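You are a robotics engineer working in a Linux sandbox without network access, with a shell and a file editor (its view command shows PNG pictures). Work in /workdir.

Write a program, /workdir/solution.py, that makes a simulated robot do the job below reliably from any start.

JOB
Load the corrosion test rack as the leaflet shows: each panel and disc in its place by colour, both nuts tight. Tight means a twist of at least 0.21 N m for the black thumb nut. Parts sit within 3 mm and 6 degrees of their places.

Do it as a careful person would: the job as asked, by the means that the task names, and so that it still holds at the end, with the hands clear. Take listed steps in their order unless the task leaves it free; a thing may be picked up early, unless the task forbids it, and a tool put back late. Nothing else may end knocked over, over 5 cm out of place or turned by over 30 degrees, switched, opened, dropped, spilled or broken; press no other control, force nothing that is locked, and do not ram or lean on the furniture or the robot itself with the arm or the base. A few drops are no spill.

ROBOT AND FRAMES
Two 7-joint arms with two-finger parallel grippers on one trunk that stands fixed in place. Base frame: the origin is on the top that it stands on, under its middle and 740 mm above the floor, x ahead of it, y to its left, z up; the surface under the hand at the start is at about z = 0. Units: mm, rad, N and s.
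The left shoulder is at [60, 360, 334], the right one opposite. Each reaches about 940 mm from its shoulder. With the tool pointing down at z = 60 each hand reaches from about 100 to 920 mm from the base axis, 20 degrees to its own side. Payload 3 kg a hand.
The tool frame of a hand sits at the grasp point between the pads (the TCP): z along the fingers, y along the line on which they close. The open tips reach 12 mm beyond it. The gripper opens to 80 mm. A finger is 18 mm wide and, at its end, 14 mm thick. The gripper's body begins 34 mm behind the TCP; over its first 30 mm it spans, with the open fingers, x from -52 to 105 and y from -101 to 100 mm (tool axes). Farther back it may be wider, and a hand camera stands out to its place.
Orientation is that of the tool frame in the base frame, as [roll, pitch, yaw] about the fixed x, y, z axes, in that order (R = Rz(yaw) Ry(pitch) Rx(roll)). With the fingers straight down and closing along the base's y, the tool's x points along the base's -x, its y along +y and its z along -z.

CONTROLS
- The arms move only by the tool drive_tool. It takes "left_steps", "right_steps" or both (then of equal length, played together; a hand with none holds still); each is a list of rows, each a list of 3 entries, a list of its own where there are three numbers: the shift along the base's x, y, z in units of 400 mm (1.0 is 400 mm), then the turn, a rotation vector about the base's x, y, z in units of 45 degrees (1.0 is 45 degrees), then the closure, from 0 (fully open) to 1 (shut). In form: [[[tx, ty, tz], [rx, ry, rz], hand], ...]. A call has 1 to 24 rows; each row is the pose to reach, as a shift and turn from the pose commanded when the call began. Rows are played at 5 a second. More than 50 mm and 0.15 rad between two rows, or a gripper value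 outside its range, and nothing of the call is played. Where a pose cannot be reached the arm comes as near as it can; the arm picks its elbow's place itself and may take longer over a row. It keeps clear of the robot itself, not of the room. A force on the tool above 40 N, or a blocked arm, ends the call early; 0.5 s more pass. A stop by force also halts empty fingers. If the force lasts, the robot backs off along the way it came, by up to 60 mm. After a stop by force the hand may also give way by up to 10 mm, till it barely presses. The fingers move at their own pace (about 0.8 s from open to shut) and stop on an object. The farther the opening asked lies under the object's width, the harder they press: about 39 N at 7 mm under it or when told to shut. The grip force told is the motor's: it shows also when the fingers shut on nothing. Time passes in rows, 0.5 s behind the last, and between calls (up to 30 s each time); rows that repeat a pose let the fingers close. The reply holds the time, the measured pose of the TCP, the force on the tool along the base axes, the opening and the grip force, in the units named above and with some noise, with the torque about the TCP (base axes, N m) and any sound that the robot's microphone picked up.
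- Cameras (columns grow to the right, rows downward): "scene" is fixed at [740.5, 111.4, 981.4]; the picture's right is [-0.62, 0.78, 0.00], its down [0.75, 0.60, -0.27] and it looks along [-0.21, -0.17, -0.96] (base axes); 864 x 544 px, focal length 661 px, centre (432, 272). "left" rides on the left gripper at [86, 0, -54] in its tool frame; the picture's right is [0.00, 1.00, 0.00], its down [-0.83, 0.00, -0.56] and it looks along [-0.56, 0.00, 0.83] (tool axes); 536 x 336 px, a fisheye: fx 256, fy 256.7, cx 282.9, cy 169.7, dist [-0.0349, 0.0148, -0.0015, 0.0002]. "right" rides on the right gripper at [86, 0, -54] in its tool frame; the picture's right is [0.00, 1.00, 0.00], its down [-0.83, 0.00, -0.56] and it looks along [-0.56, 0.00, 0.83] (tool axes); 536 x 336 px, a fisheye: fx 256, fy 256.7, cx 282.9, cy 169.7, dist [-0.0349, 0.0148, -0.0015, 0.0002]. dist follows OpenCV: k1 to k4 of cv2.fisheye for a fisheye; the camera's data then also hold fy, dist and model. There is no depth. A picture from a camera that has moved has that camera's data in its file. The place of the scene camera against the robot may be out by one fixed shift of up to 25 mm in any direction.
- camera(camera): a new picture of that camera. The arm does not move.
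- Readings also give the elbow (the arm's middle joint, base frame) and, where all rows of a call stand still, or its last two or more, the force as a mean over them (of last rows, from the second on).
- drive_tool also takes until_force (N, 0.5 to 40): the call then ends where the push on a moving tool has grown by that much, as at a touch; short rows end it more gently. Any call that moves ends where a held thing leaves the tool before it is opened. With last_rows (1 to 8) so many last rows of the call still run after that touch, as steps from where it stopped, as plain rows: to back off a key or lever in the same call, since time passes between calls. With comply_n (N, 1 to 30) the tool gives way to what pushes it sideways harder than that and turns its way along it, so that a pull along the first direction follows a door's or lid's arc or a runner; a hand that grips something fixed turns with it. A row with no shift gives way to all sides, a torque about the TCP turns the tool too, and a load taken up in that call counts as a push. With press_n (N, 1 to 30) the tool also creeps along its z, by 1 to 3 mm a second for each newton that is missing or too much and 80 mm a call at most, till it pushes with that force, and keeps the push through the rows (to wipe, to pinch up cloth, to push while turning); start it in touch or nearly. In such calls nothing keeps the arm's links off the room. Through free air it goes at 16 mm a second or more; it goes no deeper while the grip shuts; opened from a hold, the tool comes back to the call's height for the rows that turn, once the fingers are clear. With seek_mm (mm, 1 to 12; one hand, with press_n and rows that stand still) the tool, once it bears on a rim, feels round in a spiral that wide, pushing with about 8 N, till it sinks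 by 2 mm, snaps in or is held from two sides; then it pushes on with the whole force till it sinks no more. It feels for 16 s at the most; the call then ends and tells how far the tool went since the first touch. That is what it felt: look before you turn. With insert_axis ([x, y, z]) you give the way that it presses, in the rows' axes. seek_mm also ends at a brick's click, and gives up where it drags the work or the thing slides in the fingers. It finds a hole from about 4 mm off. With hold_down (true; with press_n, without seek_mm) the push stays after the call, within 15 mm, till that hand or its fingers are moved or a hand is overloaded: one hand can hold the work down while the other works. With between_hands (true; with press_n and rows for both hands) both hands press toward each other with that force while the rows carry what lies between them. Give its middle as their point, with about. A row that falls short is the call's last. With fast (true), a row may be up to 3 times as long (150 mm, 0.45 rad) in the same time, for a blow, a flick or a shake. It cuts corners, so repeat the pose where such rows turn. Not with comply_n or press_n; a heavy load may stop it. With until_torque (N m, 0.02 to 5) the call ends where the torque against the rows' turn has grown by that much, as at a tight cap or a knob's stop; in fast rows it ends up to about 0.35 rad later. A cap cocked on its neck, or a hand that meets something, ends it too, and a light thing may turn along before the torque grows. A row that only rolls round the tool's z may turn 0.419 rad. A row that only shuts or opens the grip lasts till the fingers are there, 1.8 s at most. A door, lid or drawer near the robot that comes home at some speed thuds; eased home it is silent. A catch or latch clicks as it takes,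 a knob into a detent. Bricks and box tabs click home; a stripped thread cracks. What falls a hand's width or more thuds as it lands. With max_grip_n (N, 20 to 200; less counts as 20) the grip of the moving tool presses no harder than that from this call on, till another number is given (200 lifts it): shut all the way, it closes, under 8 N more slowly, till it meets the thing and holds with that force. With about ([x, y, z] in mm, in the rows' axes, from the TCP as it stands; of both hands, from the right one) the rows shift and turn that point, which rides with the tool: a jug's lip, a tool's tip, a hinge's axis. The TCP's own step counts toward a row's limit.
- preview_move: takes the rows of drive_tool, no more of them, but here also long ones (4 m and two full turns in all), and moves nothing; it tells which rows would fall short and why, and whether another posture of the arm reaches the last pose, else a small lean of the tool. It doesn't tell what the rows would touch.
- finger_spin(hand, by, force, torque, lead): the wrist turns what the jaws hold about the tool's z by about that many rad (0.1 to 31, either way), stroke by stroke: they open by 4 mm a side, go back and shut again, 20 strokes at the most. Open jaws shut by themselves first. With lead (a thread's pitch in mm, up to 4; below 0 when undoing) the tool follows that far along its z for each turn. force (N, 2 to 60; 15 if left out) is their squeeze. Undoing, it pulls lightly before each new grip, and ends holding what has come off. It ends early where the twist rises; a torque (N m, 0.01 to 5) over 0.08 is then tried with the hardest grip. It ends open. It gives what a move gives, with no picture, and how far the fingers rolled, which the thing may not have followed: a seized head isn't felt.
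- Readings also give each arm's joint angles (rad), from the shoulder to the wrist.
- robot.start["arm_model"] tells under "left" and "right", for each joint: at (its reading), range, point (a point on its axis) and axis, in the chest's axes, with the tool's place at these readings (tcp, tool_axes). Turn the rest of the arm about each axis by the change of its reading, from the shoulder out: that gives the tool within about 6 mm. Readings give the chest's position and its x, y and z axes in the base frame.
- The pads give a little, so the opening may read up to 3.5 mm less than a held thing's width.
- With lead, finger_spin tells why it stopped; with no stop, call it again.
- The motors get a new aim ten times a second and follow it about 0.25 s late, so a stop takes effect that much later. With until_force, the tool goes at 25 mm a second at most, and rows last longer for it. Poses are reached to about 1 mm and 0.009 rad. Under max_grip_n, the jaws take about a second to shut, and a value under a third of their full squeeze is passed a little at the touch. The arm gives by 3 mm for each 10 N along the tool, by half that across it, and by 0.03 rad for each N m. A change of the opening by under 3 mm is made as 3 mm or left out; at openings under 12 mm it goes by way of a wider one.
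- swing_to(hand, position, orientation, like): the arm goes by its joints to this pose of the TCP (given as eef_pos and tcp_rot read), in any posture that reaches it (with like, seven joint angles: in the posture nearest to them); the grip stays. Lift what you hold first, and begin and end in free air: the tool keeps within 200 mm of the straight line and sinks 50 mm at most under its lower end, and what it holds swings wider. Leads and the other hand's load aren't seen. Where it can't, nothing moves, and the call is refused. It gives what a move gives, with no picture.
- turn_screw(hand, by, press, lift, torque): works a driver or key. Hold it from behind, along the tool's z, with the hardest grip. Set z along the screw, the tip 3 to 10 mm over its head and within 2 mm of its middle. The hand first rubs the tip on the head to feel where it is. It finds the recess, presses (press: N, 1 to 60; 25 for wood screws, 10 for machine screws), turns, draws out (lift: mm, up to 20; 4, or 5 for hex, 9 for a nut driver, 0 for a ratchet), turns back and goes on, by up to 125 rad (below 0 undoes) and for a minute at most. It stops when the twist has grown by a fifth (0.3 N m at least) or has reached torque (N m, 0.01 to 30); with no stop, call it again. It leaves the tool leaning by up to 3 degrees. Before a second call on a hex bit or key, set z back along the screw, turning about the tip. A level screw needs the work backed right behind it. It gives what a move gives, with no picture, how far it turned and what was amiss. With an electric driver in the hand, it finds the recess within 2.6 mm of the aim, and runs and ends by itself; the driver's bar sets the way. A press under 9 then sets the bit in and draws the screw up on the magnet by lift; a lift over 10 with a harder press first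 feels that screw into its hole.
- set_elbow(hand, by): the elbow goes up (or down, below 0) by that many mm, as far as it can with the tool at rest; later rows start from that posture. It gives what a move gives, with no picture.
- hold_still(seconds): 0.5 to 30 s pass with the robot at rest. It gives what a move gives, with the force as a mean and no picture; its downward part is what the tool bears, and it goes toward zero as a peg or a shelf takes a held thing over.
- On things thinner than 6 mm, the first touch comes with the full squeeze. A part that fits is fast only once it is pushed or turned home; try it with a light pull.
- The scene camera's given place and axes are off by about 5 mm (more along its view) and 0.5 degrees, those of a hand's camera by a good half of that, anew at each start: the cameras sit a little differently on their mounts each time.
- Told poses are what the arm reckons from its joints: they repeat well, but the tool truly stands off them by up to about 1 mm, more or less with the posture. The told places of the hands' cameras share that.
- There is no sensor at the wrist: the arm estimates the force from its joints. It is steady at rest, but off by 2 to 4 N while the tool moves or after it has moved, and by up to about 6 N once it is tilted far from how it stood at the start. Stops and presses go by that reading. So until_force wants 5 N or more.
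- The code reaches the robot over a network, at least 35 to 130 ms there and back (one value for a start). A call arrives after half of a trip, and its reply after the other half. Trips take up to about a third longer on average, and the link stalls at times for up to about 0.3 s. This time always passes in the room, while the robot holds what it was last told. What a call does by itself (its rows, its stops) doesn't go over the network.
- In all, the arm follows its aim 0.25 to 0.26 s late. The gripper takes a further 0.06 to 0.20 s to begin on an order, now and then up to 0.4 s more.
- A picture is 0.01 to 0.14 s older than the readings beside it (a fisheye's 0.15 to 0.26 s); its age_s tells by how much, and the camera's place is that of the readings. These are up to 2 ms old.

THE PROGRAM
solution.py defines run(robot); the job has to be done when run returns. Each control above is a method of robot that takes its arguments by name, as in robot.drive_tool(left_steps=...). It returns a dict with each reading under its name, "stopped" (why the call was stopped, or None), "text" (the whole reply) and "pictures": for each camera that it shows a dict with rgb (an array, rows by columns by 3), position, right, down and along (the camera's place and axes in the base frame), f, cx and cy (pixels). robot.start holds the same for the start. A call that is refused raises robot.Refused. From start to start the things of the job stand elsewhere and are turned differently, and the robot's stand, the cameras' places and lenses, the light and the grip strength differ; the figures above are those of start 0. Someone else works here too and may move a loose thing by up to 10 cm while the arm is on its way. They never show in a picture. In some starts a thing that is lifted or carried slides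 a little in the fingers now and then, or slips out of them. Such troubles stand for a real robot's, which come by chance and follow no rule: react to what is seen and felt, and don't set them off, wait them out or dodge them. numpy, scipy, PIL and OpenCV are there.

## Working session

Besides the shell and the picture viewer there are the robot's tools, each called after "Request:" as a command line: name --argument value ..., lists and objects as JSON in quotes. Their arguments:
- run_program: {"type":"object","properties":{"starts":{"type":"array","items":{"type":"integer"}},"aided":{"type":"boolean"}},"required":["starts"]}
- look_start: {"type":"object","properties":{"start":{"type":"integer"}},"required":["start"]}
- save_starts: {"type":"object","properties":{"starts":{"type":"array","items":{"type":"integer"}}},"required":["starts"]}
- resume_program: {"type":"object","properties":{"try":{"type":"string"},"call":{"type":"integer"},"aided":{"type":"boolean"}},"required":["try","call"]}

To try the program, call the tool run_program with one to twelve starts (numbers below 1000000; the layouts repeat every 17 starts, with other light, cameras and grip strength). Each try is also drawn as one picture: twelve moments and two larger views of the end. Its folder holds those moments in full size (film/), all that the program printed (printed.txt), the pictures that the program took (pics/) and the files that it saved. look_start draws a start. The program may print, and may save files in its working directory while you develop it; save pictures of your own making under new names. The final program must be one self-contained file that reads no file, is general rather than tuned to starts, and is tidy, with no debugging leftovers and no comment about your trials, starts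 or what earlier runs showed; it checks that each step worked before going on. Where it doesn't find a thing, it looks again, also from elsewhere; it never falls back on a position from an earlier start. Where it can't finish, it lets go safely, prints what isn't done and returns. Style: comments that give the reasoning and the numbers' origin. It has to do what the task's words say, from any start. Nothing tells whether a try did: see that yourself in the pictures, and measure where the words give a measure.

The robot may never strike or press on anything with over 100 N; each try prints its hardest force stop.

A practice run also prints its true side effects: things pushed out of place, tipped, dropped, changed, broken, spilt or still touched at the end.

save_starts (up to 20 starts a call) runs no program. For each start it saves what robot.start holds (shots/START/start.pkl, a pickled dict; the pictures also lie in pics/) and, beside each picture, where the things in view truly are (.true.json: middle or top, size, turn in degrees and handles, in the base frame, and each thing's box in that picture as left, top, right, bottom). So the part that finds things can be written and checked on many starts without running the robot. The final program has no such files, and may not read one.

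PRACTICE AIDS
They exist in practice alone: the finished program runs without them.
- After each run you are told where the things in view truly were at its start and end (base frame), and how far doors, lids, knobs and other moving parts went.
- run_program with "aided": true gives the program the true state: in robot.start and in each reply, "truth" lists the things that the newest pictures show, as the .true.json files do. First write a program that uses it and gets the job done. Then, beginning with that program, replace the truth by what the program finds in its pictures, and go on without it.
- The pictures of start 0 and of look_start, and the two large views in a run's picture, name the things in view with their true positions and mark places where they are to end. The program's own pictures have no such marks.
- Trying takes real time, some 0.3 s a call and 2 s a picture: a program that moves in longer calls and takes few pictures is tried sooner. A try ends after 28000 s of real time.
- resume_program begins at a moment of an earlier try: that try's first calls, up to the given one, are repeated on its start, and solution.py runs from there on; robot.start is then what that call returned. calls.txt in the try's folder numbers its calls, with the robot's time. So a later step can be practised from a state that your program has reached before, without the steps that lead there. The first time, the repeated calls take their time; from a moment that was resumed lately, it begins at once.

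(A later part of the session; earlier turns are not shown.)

```bash
cd /workdir && sed -n 300,350p src/h_job.py; cat src/f_arm.py src/g_plan.py
```

```text
                yield pose, grasp

    def recognise(self, part, views, listed):
        """The part as these last pictures show it, to about half a millimetre; it replaces the one listed."""
        self.bench.loose.remove(listed)
        others = self.bench.things()
        seen, like = settle(slide(part, views, grid(7, 1), others)[0], views, others)
        # Its colour is known by now, so clear edges will do: those of an empty place have a support below 0.2.
        if like < SEEN and agreement(seen, views, others) < 0.55:
            raise Mishap(f"the {part.name} was no longer where it had been", part.place)
        self.bench.add(seen)
        return seen

    def pick(self, part, seat):
        """Take a part; returns the arm, and the tilt under which the part has to be set down first, if at all."""
        # The hand that is about to take a panel sees it edge-on, so that is looked at beforehand.
        if part.kind is PANEL:
            part = self.recognise(part, self.views_round(part.place, 170), part)
        for arm, grasp, steepest in self.plans(part, seat):
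            path = self.route(arm, grasp.above(45), grasp.pose)
            if path:
                break
        else:
            raise Hopeless(f"the {part.name} lies where no hand can take it")
        arm.opening = grasp.opening
        self.travel(arm, path)
        if part.kind is not PANEL:
            part = self.recognise(grasp.part, [self.look(arm)], part)
            grasp = Grasp(part, part.pose @ inv(grasp.held.pose), grasp.grip, grasp.opening)
        self.bench.loose.remove(part)

        # On a thin part that lies flat every tenth counts, so there the fingertips feel for the top.
        tips = make_fingers(grasp.opening).at(grasp.pose).skin(10)
        feel = 3 * ((tips[:, 2] - self.bench.floor(tips)).min() < 2 and np.ptp(part.rim()[:, 2]) < 8)
        stopped = (arm.move(grasp.above(22), pace=25)
                   or arm.move(grasp.above(-feel), pace=3 if feel else 6, until_force=TOUCH))
        if stopped and arm.pose[2, 3] > grasp.pose[2, 3] + 2.5:
            self.shunned.append(path[-1])
            arm.move(grasp.above(45))
            raise Mishap(f"the fingers met something above the {part.name}", part.place)
        if not self.pinch(arm, grasp):
            arm.move(grasp.above(45))
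            raise Mishap(f"the jaws didn't shut on the {part.name}", part.place)
        self.follow(arm, grasp.above(30), pace=12)
        return arm, steepest

    def pinch(self, arm, grasp):
        """Shut the jaws, and tell whether they have the part; if not, they open again."""
        arm.jaws(0, max_grip_n=grasp.part.kind.squeeze)
        # The pads give by up to 3.5 mm, and shut on nothing the jaws read 0.
        if not max(grasp.grip.width - 4.5, 1.5) < arm.gap < grasp.grip.width + 1.3:


# ---------------------------------------------------------------- the arms

DOWN = np.diag([-1.0, 1, -1, 1])
FULL_GAP = 80.0
WRIST = (0, 0, -210)    # in the tool's frame
STRETCHED = 0.6         # the elbow's angle from which bending it less gains hardly any reach


def tool(place, yaw=0.0, lean=0.0):
    """A tool pose with the fingers down; a lean above 0 lifts the hand's camera."""
    return shift(*place) @ turn(Z, yaw) @ turn(Y, lean) @ DOWN


def steps_between(A, B, mm, rad):
    twist = twist_to(A, B)
    n = 1 + int(0.999 * max(np.linalg.norm(twist[:3]) / mm, np.linalg.norm(twist[3:]) / rad))
    return [nudge(A, twist * k / n) for k in range(1, n + 1)]


class Arm:
    def __init__(self, robot, side):
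        self.robot, self.side = robot, side
        self.note(robot.start)
        self.aim = self.pose
        self.opening = min(self.gap, FULL_GAP)
        self.mount, self.cast = np.eye(4), 0.0      # what the survey finds out about the hand's camera
        self.held = None    # the part between the fingers, in the tool's frame
        self.width = 0.0    # and the jaws' opening on it
        model = robot.start["arm_model"][side]
        chest = shift(*robot.start["chest position"])
        chest[:3, :3] = np.array(robot.start["chest axes"]).T
        self.zero, self.limits = np.array(model["at"]), np.array(model["range"])
        self.pivots, self.axes = apply(chest, model["point"]), unit(model["axis"]) @ chest[:3, :3].T
        self.tool_at_zero = self.pose
        self.shoulder = self.pivots[1]
        self.other_shoulder = self.shoulder * [1, -1, 1]
        self.camera = inv(self.pose) @ View(robot.start["pictures"][side]).told
        # With the tool down, this yaw against the arm's own heading is the middle of the last joint's range.
        self.mid_roll = 0.0
        self.mid_roll = self.posture(self.pose)[6] + np.degrees(self.limits[6].mean() - self.zero[6]) * self.axes[6, 2]

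    def note(self, reply):
        self.reply = reply
        self.pose = shift(*reply[self.side + "_eef_pos"])
        self.pose[:3, :3] = Rotation.from_euler("xyz", reply[self.side + "_tcp_rot"]).as_matrix()
        self.gap = reply[self.side + "_finger_gap"]
        self.joints = np.array(reply[self.side + "_joint angles"])
        self.elbow = np.array(reply[self.side + "_elbow"])
        self.torque = reply[self.side + "_torque"][2]

    @property
    def bulk(self):
        """Points on the hand and on what it holds, in the tool's frame."""
        return BULK if self.held is None else np.vstack([BULK, self.held.rim()])

    def lowest(self, pose):
        return apply(pose, self.bulk)[:, 2].min()

    # ---- reach

    def forward(self, joints):
        """The tool's pose and the Jacobian at these joint angles."""
        T, pivots, axes = np.eye(4), [], []
        turns = Rotation.from_rotvec(self.axes * (joints - self.zero)[:, None]).as_matrix()
        for pivot, axis, R in zip(self.pivots, self.axes, turns):
            pivots.append(apply(T, pivot))
            axes.append(T[:3, :3] @ axis)
            link = shift(*(pivot - R @ pivot))
            link[:3, :3] = R
            T = T @ link
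        T = T @ self.tool_at_zero
        return T, np.vstack([np.cross(axes, T[:3, 3] - np.array(pivots)).T, np.array(axes).T])

    def solve(self, pose):
        """The joint angles for a pose in the plain posture, with the elbow up; None out of reach."""
        joints, scale = self.zero.copy(), np.array([1, 1, 1, 300, 300, 300.0])
        here, there = self.posture(self.tool_at_zero), self.posture(pose)
        joints[6] += np.radians(there[6] - here[6]) * self.axes[6, 2]
        joints[0] += np.radians(self.bearing(there[:3]) - self.bearing(here[:3])) * self.axes[0, 2]
        for _ in range(25):
            T, J = self.forward(joints)
            miss, J = twist_to(T, pose) * scale, J * scale[:, None]
            if np.linalg.norm(miss) < 1.0:
                return joints
            back = J.T @ inv(J @ J.T + 100 * np.eye(6))
            elbow_up = -0.3 * joints * np.eye(7)[2]
            step = back @ (miss - J @ elbow_up) + elbow_up
            joints = joints + step * min(1, 0.5 / np.abs(step).max())
            joints[3] = max(joints[3], STRETCHED)
        return None

    def room(self, pose):
        """How far (rad) the nearest joint is from its limit at a pose; the elbow also from being stretched."""
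        # The robot keeps the wrist this far from its own shoulder, and from the other arm's upright part.
        wrist = apply(pose, WRIST)
        crowded = np.linalg.norm(wrist - self.shoulder) < 285 or np.linalg.norm((wrist - self.other_shoulder)[:2]) < 220
        joints = None if crowded else self.solve(pose)
        if joints is None:
            return -1.0
        return min((joints - self.limits[:, 0]).min(), (self.limits[:, 1] - joints).min(), joints[3] - STRETCHED)

    def bearing(self, place):
        return heading(place - self.shoulder)

    def posture(self, pose):
        """A pose as its place, its lean (a rotation vector) and its roll from the middle of the wrist's range."""
        lean = unit(np.cross(-Z, pose[:3, 2])) * np.radians(angle(-Z, pose[:3, 2]))
        yaw = heading(-Rotation.from_rotvec(-lean).apply(pose[:3, 0]))
        return np.r_[pose[:3, 3], lean, (yaw - self.bearing(pose[:3, 3]) - self.mid_roll + 180) % 360 - 180]

    def course(self, goal, height):
        """Poses from here to goal that keep the hand and what it holds above height on the way.

        The roll goes the way that the wrist can, and the hand keeps 280 mm from the shoulder,
        about where the folded elbow meets its limit.
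        """
        a, b = self.posture(self.aim), self.posture(goal)
        nearest = min(280, *(np.linalg.norm((p[:3] - self.shoulder)[:2]) for p in (a, b)))
        legs = int(np.ceil(np.abs((b - a) / [110, 110, 110, 0.35, 0.35, 0.35, 20]).max() + 1e-6))
        poses = []
        for p in np.linspace(a, b, legs + 1):
            out = p[:2] - self.shoulder[:2]
            p[:2] = self.shoulder[:2] + unit(out) * max(np.linalg.norm(out), nearest)
            pose = nudge(tool(p[:3], p[6] + self.mid_roll + self.bearing(p[:3])), np.r_[0, 0, 0, p[3:6]])
            poses.append(raised(pose, max(0, height - self.lowest(pose))))
        return poses + [goal]

    def reaches(self, poses):
        """Whether the robot itself finds that the hand can go through these poses."""
        reply = self.robot.preview_move(**{self.side + "_steps": self.rows(poses[-24:])})
        return "fall short" not in reply["text"]

    # ---- motion

    def rows(self, poses):
        rows, last = [], np.zeros(3)
        for pose in poses:
            step, rotation = np.split(twist_to(self.aim, pose), 2)
            # Beyond half a turn the rotation vector has to go on growing instead of jumping round.
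            last = min(rotation, rotation - 2 * np.pi * unit(rotation), key=lambda r: np.linalg.norm(r - last))
            rows.append([(step / 400).tolist(), (last / (np.pi / 4)).tolist(), float(1 - self.opening / FULL_GAP)])
        return rows

    def drive(self, poses, **options):
        """Play up to 24 poses as rows, and tell whether the hand was stopped short."""
        self.note(self.robot.drive_tool(**{self.side + "_steps": self.rows(poses)}, **options))
        stopped = bool(self.reply["stopped"]) or "out of reach" in self.reply["text"]
        # Rows count from the commanded pose, which isn't told. The measured one scatters
        # by 1 mm round it, so it corrects the reckoning only a little, unless that is lost.
        off = twist_to(poses[-1], self.pose)
        lost = stopped or np.linalg.norm(off[:3]) > 3 or np.linalg.norm(off[3:]) > 0.03
        self.aim = self.pose if lost else nudge(poses[-1], 0.3 * off)
        return stopped

    def move(self, *poses, pace=40.0, **options):
        """Go straight through the poses, pace mm a row, and rest for a row; tells whether that was stopped."""
        rows = [row for A, B in zip([self.aim, *poses], poses) for row in steps_between(A, B, pace, 0.13)]
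        if len(rows) < 24:
            return self.drive(rows + rows[-1:], **options)
        return self.drive(rows[:23], **options) or self.move(*rows[23:], pace=pace, **options)

    def jaws(self, opening, **options):
        self.opening = float(np.clip(opening, 0, FULL_GAP))
        return self.drive([self.aim], **options)

    def tuck(self):
        """Raise the elbow if it has swung out sideways, where it could meet the furniture."""
        sideways = unit(np.cross(Z, apply(self.pose, WRIST) - self.shoulder))
        if abs((self.elbow - self.shoulder) @ sideways) > 80:
            self.note(self.robot.set_elbow(hand=self.side, by=300))

    @property
    def wound(self):
        """Whether the arm has twisted itself, as it does where the tool comes into line with the forearm."""
        return abs(self.joints[4]) > 1.7 or abs(self.joints[2]) > 1.3

    def swing(self, pose):
        """Go to a pose by the joints and end in the plain posture, if the robot finds a way."""
        with suppress(self.robot.Refused):
            self.note(self.robot.swing_to(hand=self.side, position=pose[:3, 3].tolist(), like=self.solve(pose).tolist(),
                                          orientation=Rotation.from_matrix(pose[:3, :3]).as_euler("xyz").tolist()))
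            self.aim = self.pose

    def look(self):
        """A picture of the hand's camera; the arm has by then crept on, as the camera's place tells."""
        view = View(self.robot.camera(camera=self.side)["pictures"][self.side], self.mount, self.cast)
        self.pose = view.told @ inv(self.camera)
        view.hand = [PALM.at(self.pose), make_fingers(self.gap).at(self.pose)]
        return view


# ---------------------------------------------------------------- choosing grasps
# The functions here list tool poses, the best first. What costs time to check is left to Space.

@dataclass(eq=False)
class Grasp:
    part: Part              # turned so that its frame's top is the end that is gripped
    pose: np.ndarray        # the tool's
    grip: Grip
    opening: float = 0.0    # of the jaws on the way in

    @property
    def held(self):
        return self.part.at(inv(self.pose) @ self.part.pose)

    def above(self, height):
        """The tool on its way in or out, which is the steepest one along the pads."""
        closing = self.pose[:3, 1]
        return shift(*(height * unit(Z - closing[2] * closing))) @ self.pose


def lean_of(pose):
    return angle(pose[:3, 2], -Z)


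def strain(arm, pose):
    """How awkward a pose is for an arm: a lean of 20 degrees counts like a roll of 90 from the middle."""
    return lean_of(pose) / 20 + (arm.posture(pose)[6] / 90) ** 2


def by_cost(options):
    return [option for option, _ in sorted(options, key=score)]


def grasps(arms, part):
    """(arm, grasp) for the ways to pinch a part from above, other things being equal with the first of the arms.

    The hand meets the table beyond a lean of about 50 degrees.
    """
    options = []
    askews = np.arange(-90, 91, 7.5) if part.kind.reversible else np.arange(-180, 180, 7.5)
    # The line on which the jaws close may slope as much as the part leans out of its rest.
    steepest = 0.2 + np.sin(np.radians(min(abs(part.tilt - tilt) for tilt in (0, *part.kind.tilts))))
    for n, grip in enumerate(part.kind.grips):
        hands = [grip.frame @ turn(Y, askew) @ DOWN @ shift(z=-grip.deepest) for askew in askews]
        for turned, (askew, hand) in itertools.product(part.turns(), zip(askews, hands)):
            pose = turned.pose @ hand
            slope = abs(pose[2, 1])
            if pose[2, 2] < -np.cos(np.radians(53)) and (slope < steepest or part.kind is PANEL):
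                options += [((arm, Grasp(turned, pose, grip)), strain(arm, pose) + abs(askew) / 12 + 15 * slope + 4 * n + 2 * k)
                            for k, arm in enumerate(arms)]
    return by_cost(options)


def placings(arm, held, pose, towards):
    """The tool poses that bring a held part to pose, best those in which the camera looks towards a point."""
    options = []
    for spin in held.spins():
        at = pose @ spin @ inv(held.pose)
        if lean_of(at) < 66:
            away = angle(-at[:3, 0] * [1, 1, 0], (towards - at[:3, 3]) * [1, 1, 0])
            options.append((at, strain(arm, at) + away / 90))
    return by_cost(options)


def settings(arm, held, spot, steepest):
    """The tool poses that set a held part down over spot, each with the part as it then comes to rest.

    Only rests count that are tilted by less than steepest, the more upright the better.
    """
    kind, options = held.kind, []
    leans = [turn(Y, degrees) for degrees in range(-60, 61, 5)] + [turn(X, degrees) for degrees in (-42, 42)]
    for leaning, rest in itertools.product(leans, rests(kind, held.colour)):
        part = held.at(leaning @ DOWN @ held.pose)
        off = abs(part.tilt - rest.tilt)
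        if kind is PANEL:
            off = min(angle(part.pose[:3, 0], Z), angle(part.pose[:3, 0], -Z))
        if not rest.held_up and rest.tilt < steepest and off <= max(4, kind.righting):
            for yaw in range(0, 360, 15):
                over = shift(*spot) @ turn(Z, yaw)
                pose = over @ shift(*-part.place[:2], -part.rim()[:, 2].min()) @ leaning @ DOWN
                lying = rest.at(over @ turn(Z, heading(part.axis)) @ rest.pose)
                options.append(((pose, lying), strain(arm, pose) + off / 8 + rest.tilt / 10))
    return by_cost(options)


def meetings(giver, taker, held):
    """The ways to pass a held part on: the giver's pose, and the taker's grasp of it there.

    The hands point at each other and slope down alike, in front of the trunk and above the leaflet's top.
    """
    grip, options = held.kind.grips[0], []
    for turned in held.turns():
        take = turned.pose @ grip.frame @ DOWN @ shift(z=-grip.deepest)
        hands = [HAND.at(take), make_fingers(grip.width + 20).at(take)]
        own = np.vstack([HAND.skin(10), make_fingers(held.kind.grips[-1].width).skin(5)])
        if angle(Z, take[:3, 2]) > 125 or distance(hands, own).min() < 4:
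            continue
        ahead, up = unit(Z - take[:3, 2]), -unit(Z + take[:3, 2])
        between = shift(*held.place)
        between[:3, :3] = np.c_[ahead, np.cross(up, ahead), up]
        for x, y, yaw in itertools.product((480, 400, 560), (0, -100, 100), (0, -25, 25)):
            give = shift(x, y, 280) @ turn(Z, heading(taker.shoulder - giver.shoulder) + yaw) @ inv(between)
            grasp = Grasp(turned.at(give @ turned.pose), give @ take, grip, grip.width + 20)
            options.append(((give, grasp), strain(giver, give) + strain(taker, grasp.pose) + np.hypot(x - 480, y) / 200))
    return by_cost(options)


class Space:
    """What a hand has to keep clear of: the large things as they are, the small ones as points on their skins."""

    def __init__(self, bench, but=None):
        plate, *fittings = bench.rack.solids
        self.large = [bench.table, bench.mat, bench.fences, *bench.walls, Thing("plate", [plate], bench.rack.pose)]
        small = [Thing("fittings", fittings, bench.rack.pose), *bench.holders, *bench.parts()]
        self.points = np.vstack([thing.skin(4) for thing in small if thing is not but])
        self.body = HAND.skin(40)

    def fingers_clear(self, pose, opening, margin):
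        """The fingers may come as near as 0.7 mm to a top, since that is felt and does no harm."""
        fingers = make_fingers(opening).at(pose)
        return distance(self.large, fingers.skin(10)).min() > 0.7 and fingers.distance(self.points, 8).min() > margin

    def body_clear(self, pose, margin):
        return (distance(self.large, apply(pose, self.body)).min() > margin
                and HAND.at(pose).distance(self.points, margin + 1).min() > margin)

    def admit(self, grasp, margin):
        """The grasp as deep and with as wide an opening as there is room for; or None."""
        grip = grasp.grip
        if self.body_clear(grasp.pose, 3 + 2 * margin) and HAND.distance(grasp.held.rim()).min() > 3:
            for back, play in itertools.product(np.arange(0, grip.shallowest - grip.deepest + 0.1, 0.75), (14, 8)):
                pose = grasp.pose @ shift(z=-back)
                if self.fingers_clear(pose, grip.width + play, margin):
                    return Grasp(grasp.part, pose, grip, grip.width + play)
        return None

    def lowest(self, pose, axis, seat, opening):
        """How far up the axis from pose the hand has to stop on its way to a seat; None if that is too early."""
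        for height in np.arange(0, seat.way - seat.least + 0.1, 2.0):
            at = shift(*(height * axis)) @ pose
            if self.body_clear(at, 4) and self.fingers_clear(at, opening, 0.5):
                return height
        return None


def free_spots(bench, near, but=None):
    """Places on the mat with the most room round them, the nearer the better."""
    P = bench.table_top(20, (-100, -320), (120, 320)).reshape(-1, 3) + MAT_TOP * Z
    things = [thing for thing in [bench.rack, *bench.holders, *bench.parts(), *bench.walls] if thing is not but]
    room = distance(things, P + 12 * Z, within=90)
    spots = []
    for spot in P[np.argsort(np.linalg.norm(P - near, axis=1) / 10 - room + 1e3 * (room < 35))]:
        if all(np.linalg.norm(spot - other) > 60 for other in spots):
            spots.append(spot)
    return spots[:4]
```

```bash
cd /workdir && cat src/b_kit.py dev/log.py dev/hooks.py dev/resume.py
```

```text
# ---------------------------------------------------------------- the kit
# Sizes in mm, measured in the hand cameras' pictures and by the jaws' opening. A thing's frame
# has z up as it stands; parts have their origin in the middle of their length.

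MAT_TOP, PLATE_TOP, BOSS_TOP, SOCKET_TOP, STUD_TOP = 8.0, 26.0, 38.0, 41.0, 122.0
MAT_SIZE, PLATE_SIZE = np.array([320.0, 718.0]), np.array([149.0, 269.0])
# The table's corners in the mat's frame: it ends 43 mm before the mat and 240 mm beside it.
TABLE_LOW, TABLE_HIGH = np.array([-340.0, -599.0]), np.array([203.0, 599.0])
# Other furniture stands near the table's ends, an open door 100 mm from the right one. The hands stay between these.
FENCES = np.array([-640.0, 800.0])

# The rack's frame lies on the table under the middle of the plate, x from slots to studs.
STUDS = [shift(34.6, -95.0), shift(34.6, -12.0)]
SOCKET = shift(34.6, 85.2)
SLOTS = [shift(-45.4, y, 49.0) @ turn(Y, -20) for y in (-96, -32, 32, 96)]
SLOT_DEPTH = 18.0


def make_mat():
    """Its frame lies on the table, x away from the leaflet, which stands along a long side."""
    return Thing("mat", [Block((*MAT_SIZE, MAT_TOP), shift(z=MAT_TOP / 2), only_top=True)])


def make_table():
    return Thing("table", [Block((4000, 4000, 100), shift(z=-50))])


def make_fences():
    return Thing("fences", [Block((4000, 200, 2000), shift(y=v)) for v in FENCES + [-100, 100]])


def make_leaflet():
    """The room that the leaflet may take, in the mat's frame: a propped card that leans back by 30 degrees."""
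    return Thing("leaflet", [Block((20, 650, 320), shift(-210, 25) @ turn(Y, -30) @ shift(-10, 0, 150)),
                             Block((160, 650, 20), shift(-310, 25, 10))])


def make_robot(shoulders):
    """The trunk's post and the parts of the arms that stand on the table."""
    return Thing("robot", [pipe(130, 0, 0, 110), pipe(50, 0, 110, 600)]
                 + [pipe(width, 0, low, high, shift(*shoulder[:2])) for shoulder in shoulders
                    for width, low, high in ((220, 0, 140), (160, 140, 400))])


def make_rack():
    shown = [Block((*PLATE_SIZE, 18), shift(z=PLATE_TOP - 9), only_top=True),
             pipe(41, 31.5, PLATE_TOP, SOCKET_TOP, SOCKET)]
    for stud in STUDS:
        shown += [Turned([(0, BOSS_TOP), (3.9, BOSS_TOP), (3.9, STUD_TOP - 1), (3, STUD_TOP), (0, STUD_TOP)], stud),
                  pipe(19.5, 0, PLATE_TOP, BOSS_TOP, stud)]
    shown += [Block((4.1, 49.5, 1), slot @ shift(z=-0.5), only_top=True) for slot in SLOTS]
    blocks = [Block((16, 62, 24), slot @ shift(z=-12)) for slot in SLOTS]
    return Thing("rack", shown + blocks, shown=shown)


def make_fingers(gap):
    """The fingers in the tool frame: the task's figures, the rest as the other camera shows it."""
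    solids = []
    for side in (-1, 1):
        solids += [Block((18, 14, 18), shift(0, side * (gap / 2 + 7), 3)),
                   Block((20, 14, 14), shift(0, side * (gap / 2 + 14), -13)),
                   Block((22, 27, 16), shift(0, side * (gap / 2 + 13.5), -28))]
    return Thing("fingers", solids)


# The gripper's body in two tiers, its clamp, the camera, the camera's stalk, the wrist's knob and the wrist.
HAND = Thing("hand", [Block((44, 202, 28), shift(z=-51)), Block((62, 202, 55), shift(z=-90)),
                      Block((24, 40, 40), shift(-41, 0, -64)),
                      Block((30, 30, 24), shift(92, 0, -64) @ turn(Y, -34)),
                      Block((66, 10, 10), shift(55, 0, -79) @ turn(Y, -22)),
                      Block((80, 190, 40), shift(-38, 0, -140)), pipe(110, 0, -300, -117)])
PALM = Thing("palm", HAND.solids[:1])
BULK = np.vstack([HAND.skin(40), make_fingers(80).skin(40)])


@dataclass(eq=False)
class Grip:
    """A place where a part can be pinched. The jaws close along the frame's y and come down its z."""
    frame: np.ndarray
    width: float
    deepest: float      # how far beyond the TCP that place is held; the fingertips lie at 12
    shallowest: float   # and how far out it may lie where the fingertips need room


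@dataclass(eq=False)
class Kind:
    name: str
    solid: object
    tilts: tuple             # the angles from upright at which it lies still on a top
    reversible: bool         # whether it fits either way up
    grips: tuple = ()        # the first is the one in which it is fitted
    askew: float = 16.0      # how far the tool may be off its axis as it is fitted, in degrees
    righting: float = 0.0    # from which lean it settles safely into a rest: half of that which topples it
    holder: object = None    # what it may stand in on the mat, in its own frame
    squeeze: float = 200.0   # the grip's limit in N; 20 is the least, for thin plastic

    @property
    def half(self):
        return self.solid.high[2]

    @property
    def reach(self):
        """How far its middle may lie from that of a patch of its colour."""
        return max(10.0, 0.5 * np.linalg.norm(self.solid.high[1:]))

    @cached_property
    def rim(self):
        """Points on the edges, which hold the part's extremes in every direction."""
        return self.solid.edges(1e6 * Z, 2.0)[0]


BY_ENDS = Grip(turn(X, 90), 16, 5, 10)
PANEL = Kind("panel", Block((3, 48, 80)), (90,), True,
             (Grip(shift(z=27) @ turn(Z, 90), 3, 0, 6), Grip(shift(z=14) @ turn(Y, 90), 48, 9, 12)),
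             askew=31, righting=50, holder=Block((16, 62, 16), shift(z=-32)))
DISC = Kind("disc", Turned([(4.75, -2.5), (22.6, -2.5), (22.8, 2.3), (4.75, 2.5)]), (0,), True,
            (Grip(shift(), 46, 4.5, 11.3),), righting=40,
            holder=Turned([(0, -11.5), (15, -11.5), (15, -2.5), (4, -2.5), (4, 8), (0, 8)]))
SPACER = Kind("spacer", pipe(19.8, 9.6, -8, 8), (0, 90), True, (Grip(shift(), 20, 6.5, 10.3), BY_ENDS), righting=26)
NUT = Kind("nut", Turned([(4.2, -8), (8, -8), (8, -4), (13.4, -4), (13.4, 8), (4.2, 8)]), (0, 90, 180), False,
           (Grip(shift(z=2), 27.5, 5, 9.5), BY_ENDS), righting=20)
TUBE = Kind("tube", Turned([(0, -45), (15, -45), (15, 45), (12, 45), (12, -42), (0, -42)]), (0, 90), False,
            (Grip(shift(z=33), 30, 3, 7.5),), askew=40, righting=9, squeeze=20)
FUNNEL = Kind("funnel", Turned([(1.5, -38), (3.2, -38), (3.2, -22), (7, -22), (11, -15), (11, -9), (16, -9), (16, -5),
                                (11, -5), (28.5, 26), (28.5, 38), (26.5, 38), (26.5, 26), (1.5, -20)]),
              (0, 70, 180), False, (Grip(shift(z=32), 57, 2, 8),), askew=50, squeeze=20)
# The cup that the funnel comes in. It stays where it is, and from above it looks like the tube.
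CUP = Kind("cup", pipe(34, 24, -15, 15), (0,), True)


class Part(Thing):
    """A part of the kit; held_up tells that it stands in its kind's holder."""

    def __init__(self, kind, colour, pose=None, held_up=False):
        super().__init__(f"{colour} {kind.name}", [kind.solid], pose)
        self.kind, self.colour, self.held_up = kind, colour, held_up

    @property
    def tilt(self):
        tilt = angle(self.axis, Z)
        return min(tilt, 180 - tilt) if self.kind.reversible else tilt

    def rim(self):
        return apply(self.pose, self.kind.rim)

    def headings(self):
        """The turns about the vertical that make it look different, some 6 mm apart at its ends."""
        if self.kind is not PANEL and not 1 < self.tilt < 179:
            return [0]
        step = min(22.5, np.degrees(6 / np.linalg.norm(self.rim()[:, :2] - self.place[:2], axis=1).max()))
        return np.arange(0, 180 if self.kind.reversible else 360, step)

    def spins(self):
        """The turns about its own axis that leave it as it is."""
        return [turn(Z, degrees) for degrees in range(0, 360, 180 if self.kind is PANEL else 15)]

    def turns(self):
        """The part in all poses that can't be told from this one."""
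        flips = [np.eye(4), turn(X, 180)] if self.kind.reversible else [np.eye(4)]
        return [self.at(self.pose @ flip @ spin) for flip in flips for spin in self.spins()]

    def holders(self):
        return [Thing("holder", [self.kind.holder], self.pose)] if self.held_up else []


# ---------------------------------------------------------------- the leaflet

@dataclass(eq=False)
class Seat:
    name: str
    part: Part      # as it is to end, in the rack's frame
    way: float      # how far it travels along its axis from the first touch to there
    least: float    # and how much of that has to be done before it may be let go

    @cached_property
    def settled(self):
        """The part once it is let go: the slot's play lets a panel lean by 3.5 degrees more."""
        return self.part.at(self.part.pose @ shift(-2, 0, 0.5) @ turn(Y, -3.5)) if self.part.kind is PANEL else self.part

    def entry(self, depth, inset=7.0, degrees=14.0):
        """How the part stands against its seat once it has gone in by depth.

        A slot is only 1.5 mm longer than a panel is wide, so that goes in by a corner, inset from
        the slot's end. The tilt puts the corner nearly under the grip and lets it sink by 10 mm.
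        It is the corner on the side of the slots that are still empty.
        """
        if self.part.kind is not PANEL:
            return shift(z=self.way - depth)
        corner = shift(0, *PANEL.solid.half[1:] * [1, -1])
        return corner @ shift(0, -inset, self.way - depth) @ turn(X, -degrees) @ inv(corner)


def leaflet_steps():
    """The leaflet's steps 2 to 7 in their order. Slots and studs count from the end away from the socket."""
    for n, (slot, colour) in enumerate(zip(SLOTS, ("red", "white", "blue", "green")), 1):
        yield Seat(f"{colour} panel in slot {n}", Part(PANEL, colour, slot @ shift(z=PANEL.half - SLOT_DEPTH)),
                   SLOT_DEPTH, SLOT_DEPTH - 4)
    layers = [layer for metals in (("steel", "copper"), ("brass", "steel"), ("copper", "brass"))
              for layer in ((DISC, metals), (SPACER, ("white", "white")))] + [(NUT, ("black", "black"))]
    foot = BOSS_TOP
    for kind, colours in layers:
        for n, (stud, colour) in enumerate(zip(STUDS, colours), 1):
            # 8 mm down a stud nothing comes off it again; the nut meets the thread after 12.
            yield Seat(f"{colour} {kind.name} on stud {n}", Part(kind, colour, stud @ shift(z=foot + kind.half)),
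                       STUD_TOP - foot, 8)
        foot += 2 * kind.half
    tube = SOCKET @ shift(z=PLATE_TOP + TUBE.half)
    yield Seat("tube in the socket", Part(TUBE, "white", tube), SOCKET_TOP - PLATE_TOP, SOCKET_TOP - PLATE_TOP - 4)
    # The funnel rests on its flange, which lies 9 mm under its middle and 29 mm over its tip.
    yield Seat("funnel on the tube", Part(FUNNEL, "orange", tube @ shift(z=TUBE.half + 9)), 29, 26)


import pickle, time, os
_LOG = open('log.txt', 'w', buffering=1) if os.path.basename(os.getcwd()) != 'workdir' else None
def log(*a):
    _LOG.write(" ".join(map(str, a)) + "\n") if _LOG else None
class Spy:
    def __init__(s, robot):
        s._r = robot; s.start = robot.start; s.Refused = robot.Refused; s.n = 0; s.gaps = {}; s.truth = robot.start.get('truth'); s.t = 0
    def __getattr__(s, name):
        f = getattr(s._r, name)
        def call(**kw):
            s.n += 1
            try: r = f(**kw)
            except s.Refused as e:
                log(f'#{s.n} {name} REFUSED', e); raise
            if r.get('truth'): s.truth = r['truth']
            s.t = r.get('t', s.t)
            if name == 'camera':
                p = dict(r['pictures'][kw['camera']]); p['truth'] = r.get('truth'); p['gap'] = getattr(s, 'gaps', {}).get(kw['camera']); p['side'] = kw['camera']
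                p['jpg'] = cv2.imencode('.png', p.pop('rgb'))[1]
                pickle.dump(p, open(f'p{s.n:03d}.pkl', 'wb')); log(f'#{s.n} camera {kw["camera"]}')
                return r
            if 'left_finger_gap' in r: s.gaps = {k: r[k + '_finger_gap'] for k in ('left', 'right')}
            h = kw.get('hand') or ('left' if 'left_steps' in kw else 'right')
            o = ' '.join(f'{k}={np.round(v, 2).tolist() if not isinstance(v, (str, bool)) else v}' for k, v in kw.items() if not k.endswith('_steps') and k != 'hand')
            if h + '_eef_pos' in r:
                extra = {k: v for k, v in r.items() if (not k.startswith(('left', 'right', 'chest', 'stop')) and k not in ('t', 'text', 'pictures', 'truth', 'stopped'))}
                why = (r["stopped"] or "").split("; the commanded")[0].replace('the force on the tool changed by as much as was asked', 'TOUCH').replace(f' ({h} hand)', '')
                log(f'#{s.n} t{r["t"]:.0f} {name[:5]} {h[0]} n{len(kw.get(h + "_steps", []))} {o} p{r[h + "_eef_pos"]} F{r[h + "_contact_force"]} T{r[h + "_torque"][2]} q{[round(x, 1) for x in r[h + "_joint angles"]]} gap{r[h + "_finger_gap"]}/{r[h + "_gripper_force"]:.0f} {why} {extra or ""}')
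            elif 'fall short' in r['text']: log(f'#{s.n} {name} {r["text"][:160]}')
            return r
        return call
def fmt(T):
    return f'[{T[0,3]:.1f} {T[1,3]:.1f} {T[2,3]:.1f}] z[{T[0,2]:.2f} {T[1,2]:.2f} {T[2,2]:.2f}] h{heading(T[:3,0]):.1f}'
def ftw(t): return f'{t[:3].round(2)} {np.degrees(t[3:]).round(2)}'


import traceback
def _wrap(owner, name, after):
    f = getattr(owner, name) if not isinstance(owner, dict) else owner[name]
    def g(*a, **k):
        t = time.process_time()
        try: r = f(*a, **k)
        except (Mishap, Hopeless) as e:
            log(f'>> {name} raised {e}'); raise
        try: after(r, time.process_time() - t, *a, **k)
        except Exception: log(traceback.format_exc())
        return r
    if isinstance(owner, dict): owner[name] = g
    else: setattr(owner, name, g)
def _p(p): return None if p is None else f'{p.name} {fmt(p.pose)}' + (' H' if getattr(p, 'held_up', 0) else '')
def _th(job, arm):
    T = [t for t in (job.robot.truth or []) if arm.held.kind.name in t['name']]
    c = apply(arm.pose, arm.held.place)
    if not T: return ''
    t = min(T, key=lambda t: np.linalg.norm(np.array(t['centre']) - c))
    return f"TRUE held {apply(inv(arm.pose), t['centre']).round(1)} tilt {t.get('tilt')}" if np.linalg.norm(np.array(t['centre']) - c) < 20 else ''
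_G = globals(); _last = {}
def _keep(key):
    def f(r, *a, **k): _last.setdefault(key, []).append(r); del _last[key][:-4]
    return f
_wrap(_G, 'likeness', _keep('like')); _wrap(_G, 'agreement', _keep('agree'))
_L = lambda k, n: ' '.join(f'{x:.2f}' for x in _last.get(k, [])[-n:])
_wrap(_G, 'find_parts', lambda r, t, kind, colour, *a, **k: log(f'>> find {colour} {kind.name} {t:.0f}s', '; '.join(f'{l:.2f} {p.place.round().astype(int).tolist()} t{p.tilt:.0f}' + 'H' * p.held_up for p, l in r if l > 0.3 or p is r[0][0])))
_wrap(_G, 'find_flat', lambda r, t, *a, **k: log(f'>> flat {t:.0f}s', _p(r[0]), round(r[1], 2)))
_wrap(_G, 'calibrate', lambda r, t, *a, **k: log('>> mount', ftw(twist_to(np.eye(4), r[0])), _p(r[1])))
_wrap(Job, 'inspect', lambda r, t, job, part: log('>> inspect', _p(part), '->', _p(r)))
_wrap(Job, 'pick', lambda r, t, job, part, seat: log(f'>> PICKED {t:.0f}s', _p(part), r[0].side, 'stage', r[1], 'held', fmt(r[0].held.pose)))
_wrap(Job, 'sight', lambda r, t, job, arm: log('>> sight', fmt(arm.held.pose), 'agree', _L('agree', 3), r, _p(job.bench.rack), _th(job, arm)))
_wrap(Job, 'standing', lambda r, t, job, seat, views: views and log('>> SEATED', seat.name, len(views), ftw(twist_to(job.bench.rack.pose @ seat.settled.pose, r[0].pose)), _L('like', 2), r[2]))
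_wrap(Job, 'recognise', lambda r, t, job, part, views, listed: log('>> recognise', _p(part), '->', fmt(r.pose), _L('like', 1)))
_wrap(Job, 'lower', lambda r, t, job, arm, seat, *a: log('>> LOWER', seat.name, r))
_wrap(Job, 'hand_over', lambda r, t, job, arm: log('>> HANDED', r.side, fmt(r.held.pose)))
_wrap(Job, 'wrench', lambda r, t, job, arm: log('>> twist', round(r, 2)))
_wrap(_G, 'gaping', lambda r, t, *a: log('>> gaping', round(r, 2), _L('agree', 2)))
_wrap(Job, 'set_down', lambda r, t, job, arm, *s: log('>> SET DOWN', _p(job.bench.loose[0])))
_look = Job.look
def _look2(job, arm):
    v = _look(job, arm); b = job.bench
    pickle.dump(dict(mount=arm.mount, cast=arm.cast, holders=[(h.name, h.pose) for h in b.holders], tool=arm.pose, gap=arm.gap, mat=b.mat.pose, rack=b.rack.pose, held=None if arm.held is None else (arm.held.kind.name, arm.held.colour, arm.held.pose),
                     loose=[(p.kind.name, p.colour, p.pose, p.held_up) for p in b.loose], fitted=[(p.kind.name, p.colour, p.pose) for p in b.fitted]), open(f's{job.robot.n:03d}.pkl', 'wb'))
    return v
Job.look = _look2
_print = print
def print(*a):
    log('>> PRINT', *a); _print(*a)
_run = run
def run(robot):
    try: _run(Spy(robot))
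    except Exception:
        log(traceback.format_exc()); _print(traceback.format_exc()[-700:])


def restore(robot, run_name, n, hold=True):
    """a Job in the state that the picture call n (or the last before it) of an earlier run had"""
    import glob
    d = f'/workdir/runs/{run_name}'
    N = sorted(int(f.split('/s')[-1][:-4]) for f in glob.glob(d + '/s*.pkl'))
    KINDS = {k.name: k for k in (PANEL, DISC, SPACER, NUT, TUBE, FUNNEL, CUP)}
    job = Job.__new__(Job); job.robot = robot
    pics = robot.start.get('pictures') or {}
    for side in PARKS:
        if side not in pics: pics[side] = robot.camera(camera=side)['pictures'][side]
    robot.start['pictures'] = pics
    job.arms = [Arm(robot, side) for side in PARKS]
    import os
    for k in N:
        if k > n: break
        s = pickle.load(open(f'{d}/s{k:03d}.pkl', 'rb')); side = pickle.load(open(f'{d}/p{k:03d}.pkl', 'rb'))['side']
        arm = job.arms[side == 'left']; arm.mount, arm.cast = s['mount'], s['cast']
    b = job.bench = Bench(make_mat().at(s['mat']), [a.shoulder for a in job.arms]); b.rack = b.rack.at(s['rack'])
    b.loose = [Part(KINDS[k], c, T, h) for k, c, T, h in s['loose']]
    for name, T in s['holders']:
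        if name == 'holder': b.holders.append(Thing('holder', [(PANEL if T[2, 3] > 30 else DISC).holder], T))
        else: b.holders.append(Part(CUP, 'white', T))
    job.todo = list(leaflet_steps()); k = len(s['fitted']); job.done, job.todo = job.todo[:k], job.todo[k:]; b.fitted = [x.settled for x in job.done]
    job.parked, job.shunned, job.denied = set(), [], []
    if s['held'] and hold:
        arm.held = Part(KINDS[s['held'][0]], s['held'][1], s['held'][2]); arm.width = arm.gap; arm.opening = 0.0
    return job
def advance(job):
    job.done.append(job.todo.pop(0)); job.bench.fitted.append(job.done[-1].settled)
def run(robot):
    try: experiment(Spy(robot))
    except Exception:
        log(traceback.format_exc()); _print(traceback.format_exc()[-700:])
```

```bash
cd /workdir && grep -n "finge\|twist" runs/023_start93/log.txt | sed 's/ q\[[^]]*\]//' | cut -c1-260 | head -90
```

```text
487:#448 t891 finge l n0 by=31 lead=1.5 force=15 torque=0.33 p[484.0, -61.4, 119.6] F[-0.6, -0.1, -0.8] T0.09 gap41.6/0  {'fingers rolled': 17.977, 'strokes': 7}
488:#449 t959 finge l n0 by=31 lead=1.5 force=15 torque=0.33 p[484.1, -60.4, 115.9] F[0.4, 0.3, -0.5] T0.0 gap41.6/0  {'fingers rolled': 18.85, 'strokes': 7}
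489:#450 t981 finge l n0 by=31 lead=1.5 force=15 torque=0.33 p[483.7, -61.4, 115.9] F[-0.2, 0.6, -0.7] T0.2 gap41.6/0 the twist at the wrist rose to the torque asked for {'fingers rolled': 0.733, 'strokes': 2}
495:>> twist 0.3
501:>> twist 0.26
507:>> twist 0.23
513:>> twist 0.36
519:>> twist 0.24
525:>> twist 0.25
531:>> twist 0.35
554:#505 t1112 finge l n0 by=31 lead=1.5 force=15 torque=0.33 p[424.8, -2.2, 119.7] F[-0.8, 1.4, 0.0] T0.08 gap41.6/0  {'fingers rolled': 18.151, 'strokes': 7}
555:#506 t1181 finge l n0 by=31 lead=1.5 force=15 torque=0.33 p[424.6, -1.2, 115.1] F[0.0, 1.2, -0.4] T0.05 gap41.6/0  {'fingers rolled': 18.85, 'strokes': 7}
556:#507 t1203 finge l n0 by=31 lead=1.5 force=15 torque=0.33 p[424.5, -2.9, 115.1] F[-0.7, 0.9, -0.2] T0.01 gap41.6/0 the twist at the wrist rose to the torque asked for {'fingers rolled': 0.733, 'strokes': 2}
562:>> twist 0.24
568:>> twist 0.19
574:>> twist 0.22
580:>> twist 0.27
586:>> twist 0.31
592:>> twist 0.31
598:>> twist 0.22
604:>> twist 0.26
610:>> twist 0.23
611:#553 t1280 finge l n0 by=31 lead=1.5 force=15 torque=0.33 p[425.5, -0.3, 116.9] F[-0.1, 0.7, -0.3] T-0.05 gap41.6/0 the twist at the wrist rose to the torque asked for {'fingers rolled': 1.047, 'strokes': 4}
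617:>> twist 0.24
623:>> twist 0.17
629:>> twist 0.23
635:>> twist 0.28
641:>> twist 0.28
647:>> twist 0.28
653:>> twist 0.09
659:>> twist 0.06
665:>> twist 0.24
666:#599 t1354 finge l n0 by=31 lead=1.5 force=15 torque=0.33 p[425.9, -0.2, 117.3] F[-0.5, 0.7, -0.8] T0.05 gap42.3/0 the twist at the wrist rose to the torque asked for {'fingers rolled': 1.047, 'strokes': 4}
672:>> twist 0.18
678:>> twist 0.19
684:>> twist 0.3
690:>> twist 0.19
696:>> twist 0.15
702:>> twist 0.13
708:>> twist 0.02
714:>> twist 0.15
720:>> twist 0.05
721:#645 t1443 finge l n0 by=31 lead=1.5 force=15 torque=0.33 p[420.2, -3.3, 117.9] F[0.1, 1.6, 1.2] T0.04 gap43.0/0 the twist at the wrist rose to the torque asked for {'fingers rolled': 1.414, 'strokes': 4}
727:>> twist 0.14
733:>> twist 0.22
739:>> twist 0.16
745:>> twist 0.16
751:>> twist 0.2
757:>> twist 0.18
763:>> twist 0.16
769:>> twist 0.36
775:>> twist 0.27
776:#691 t1550 finge l n0 by=31 lead=1.5 force=15 torque=0.33 p[419.1, -3.5, 119.0] F[0.0, 0.7, 0.0] T0.02 gap41.6/0 the twist at the wrist rose to the torque asked for {'fingers rolled': 3.107, 'strokes': 7}
782:>> twist 0.15
788:>> twist 0.08
794:>> twist 0.1
800:>> twist 0.15
806:>> twist 0.09
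812:>> twist 0.22
818:>> twist 0.23
824:>> twist 0.13
830:>> twist 0.21
831:#737 t1655 finge l n0 by=31 lead=1.5 force=15 torque=0.33 p[419.7, -3.7, 123.0] F[-0.2, 0.6, -0.3] T0.08 gap41.6/0 the twist at the wrist rose to the torque asked for {'fingers rolled': 7.47, 'strokes': 7}
837:>> twist 0.13
843:>> twist 0.29
849:>> twist 0.06
855:>> twist 0.26
861:>> twist 0.23
867:>> twist 0.23
873:>> twist 0.24
879:>> twist 0.18
885:>> twist 0.25
886:#783 t1751 finge l n0 by=31 lead=1.5 force=15 torque=0.33 p[420.5, -2.0, 125.0] F[0.2, 1.3, -0.6] T0.18 gap40.9/0 the twist at the wrist rose to the torque asked for {'fingers rolled': 3.368, 'strokes': 5}
892:>> twist 0.13
898:>> twist 0.02
904:>> twist 0.09
905:#799 t1815 finge l n0 by=31 lead=1.5 force=15 torque=0.33 p[419.5, -2.7, 126.6] F[0.5, 1.7, 0.1] T0.15 gap41.6/0 the twist at the wrist rose to the torque asked for {'fingers rolled': 3.578, 'strokes': 6}
911:>> twist 0.07
917:>> twist 0.12
923:>> twist 0.09
```

```bash
cd /workdir && for s in 87 88 90 97 98; do echo == $s; grep -n "finge r\|finge l\|>> twist" runs/023_start$s/log.txt | sed 's/ q\[[^]]*\]//; s/by=31 lead=1.5 force=15 torque=0.33//' | awk '/twist/{printf "%s ", $NF; next} {print ""; printf "%s", substr($0,1,150) " | "}'; echo; done
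```

```text
== 87

478:#437 t859 finge l n0  p[484.1, -62.0, 119.5] F[-0.6, 0.3, 0.5] T0.05 gap41.8/0  {'fingers rolled': 17.977, 'strokes': 7} | 
479:#438 t920 finge l n0  p[483.2, -60.8, 116.4] F[-1.0, -0.4, -0.4] T-0.08 gap41.8/0  {'fingers rolled': 15.708, 'strokes': 6} | 4} 0.3 0.53 0.39 
520:#473 t1058 finge l n0  p[424.1, -1.7, 119.1] F[-1.6, -0.2, 0.3] T0.09 gap42.5/0  {'fingers rolled': 18.151, 'strokes': 7} | 
521:#474 t1118 finge l n0  p[423.9, -1.3, 115.9] F[-1.0, -0.5, 1.0] T-0.18 gap42.6/0  {'fingers rolled': 15.708, 'strokes': 6} | 5} 0.46 0.35 
== 88

498:#458 t893 finge r n0  p[500.0, -284.6, 119.7] F[0.6, 0.5, 0.9] T0.08 gap43.3/0  {'fingers rolled': 19.024, 'strokes': 7} | 
499:#459 t956 finge r n0  p[500.1, -285.3, 116.7] F[0.3, 0.1, -0.1] T0.04 gap42.9/0  {'fingers rolled': 15.708, 'strokes': 6} | 5} 0.57 0.4 
535:#490 t1114 finge r n0  p[500.1, -202.4, 116.7] F[1.0, -0.7, -0.1] T0.09 gap41.8/0  {'fingers rolled': 19.024, 'strokes': 7} | 
536:#491 t1176 finge r n0  p[500.1, -202.5, 113.5] F[-0.6, -0.1, -1.2] T-0.24 gap41.8/0  {'fingers rolled': 15.708, 'strokes': 6} | 4} 0.21 0.67 0.31 0.68 
== 90

562:#521 t1026 finge l n0  p[483.2, -59.3, 119.3] F[0.0, -1.1, -0.3] T-0.01 gap41.9/0  {'fingers rolled': 17.977, 'strokes': 7} | 
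563:#522 t1088 finge l n0  p[482.9, -59.7, 115.9] F[-0.1, -2.0, -1.3] T-0.07 gap41.9/0  {'fingers rolled': 15.708, 'strokes': 6} | 4} 0.55 0.54 
599:#553 t1230 finge l n0  p[423.1, -0.5, 119.1] F[-0.4, -2.4, -0.4] T0.04 gap42.2/0  {'fingers rolled': 18.151, 'strokes': 7} | 
600:#554 t1290 finge l n0  p[423.0, 1.7, 117.7] F[-0.7, 0.5, 1.2] T-0.06 gap42.8/0  {'fingers rolled': 15.708, 'strokes': 6} | 4} 0.44 0.43 
== 97

511:#471 t931 finge l n0  p[482.8, -61.0, 119.1] F[0.2, 0.1, -1.5] T0.11 gap41.8/0  {'fingers rolled': 17.977, 'strokes': 7} | 
512:#472 t992 finge l n0  p[482.7, -60.6, 115.9] F[0.5, -0.5, -1.6] T0.29 gap41.8/0  {'fingers rolled': 15.708, 'strokes': 6} | 4} 0.25 0.28 0.46 0.43 
559:#512 t1136 finge l n0  p[423.6, -1.3, 119.2] F[0.2, -1.1, -0.9] T0.1 gap43.0/0  {'fingers rolled': 18.151, 'strokes': 7} | 
560:#513 t1198 finge l n0  p[423.5, 0.0, 116.5] F[-0.4, -0.7, -1.2] T0.21 gap41.8/0  {'fingers rolled': 15.708, 'strokes': 6} | 4} 0.41 0.56 
== 98

477:#438 t850 finge l n0  p[499.2, -84.7, 119.8] F[-0.4, -0.5, 0.1] T0.01 gap41.8/0  {'fingers rolled': 17.977, 'strokes': 7} | 
478:#439 t910 finge l n0  p[499.1, -84.2, 117.1] F[-0.1, -0.8, -0.8] T0.06 gap41.8/0  {'fingers rolled': 15.708, 'strokes': 6} | 4} 0.19 0.24 0.23 0.16 0.19 0.17 0.31 0.31 0.2 
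534:#486 t1069 finge l n0  p[498.1, -85.1, 120.3] F[-0.4, -0.8, -0.7] T-0.12 gap41.9/0  {'fingers rolled': 14.312, 'strokes': 7} | 8} 0.3 0.1 0.14 0.3 0.26 0.26 0.21 0.27 0.21 2} 0.19 0.21 0.24 0.14 0.11 0.2 0.28 0.19 0.26 
645:#579 t1313 finge l n0  p[497.5, -85.6, 121.1] F[0.1, 1.2, -1.2] T-0.07 gap42.1/0  {'fingers rolled': 10.123, 'strokes': 7} | 4} 0.04 0.28 0.23 0.37 0.16 0.09 0.18 0.06 0.24 5} 0.21 0.11 0.14 0.06 0.13 0.16 0.2 0.12 0.15 8} 0.24 0.23 0.09 0.26 0.25 0.25 0.22 0.06 0.26 
```

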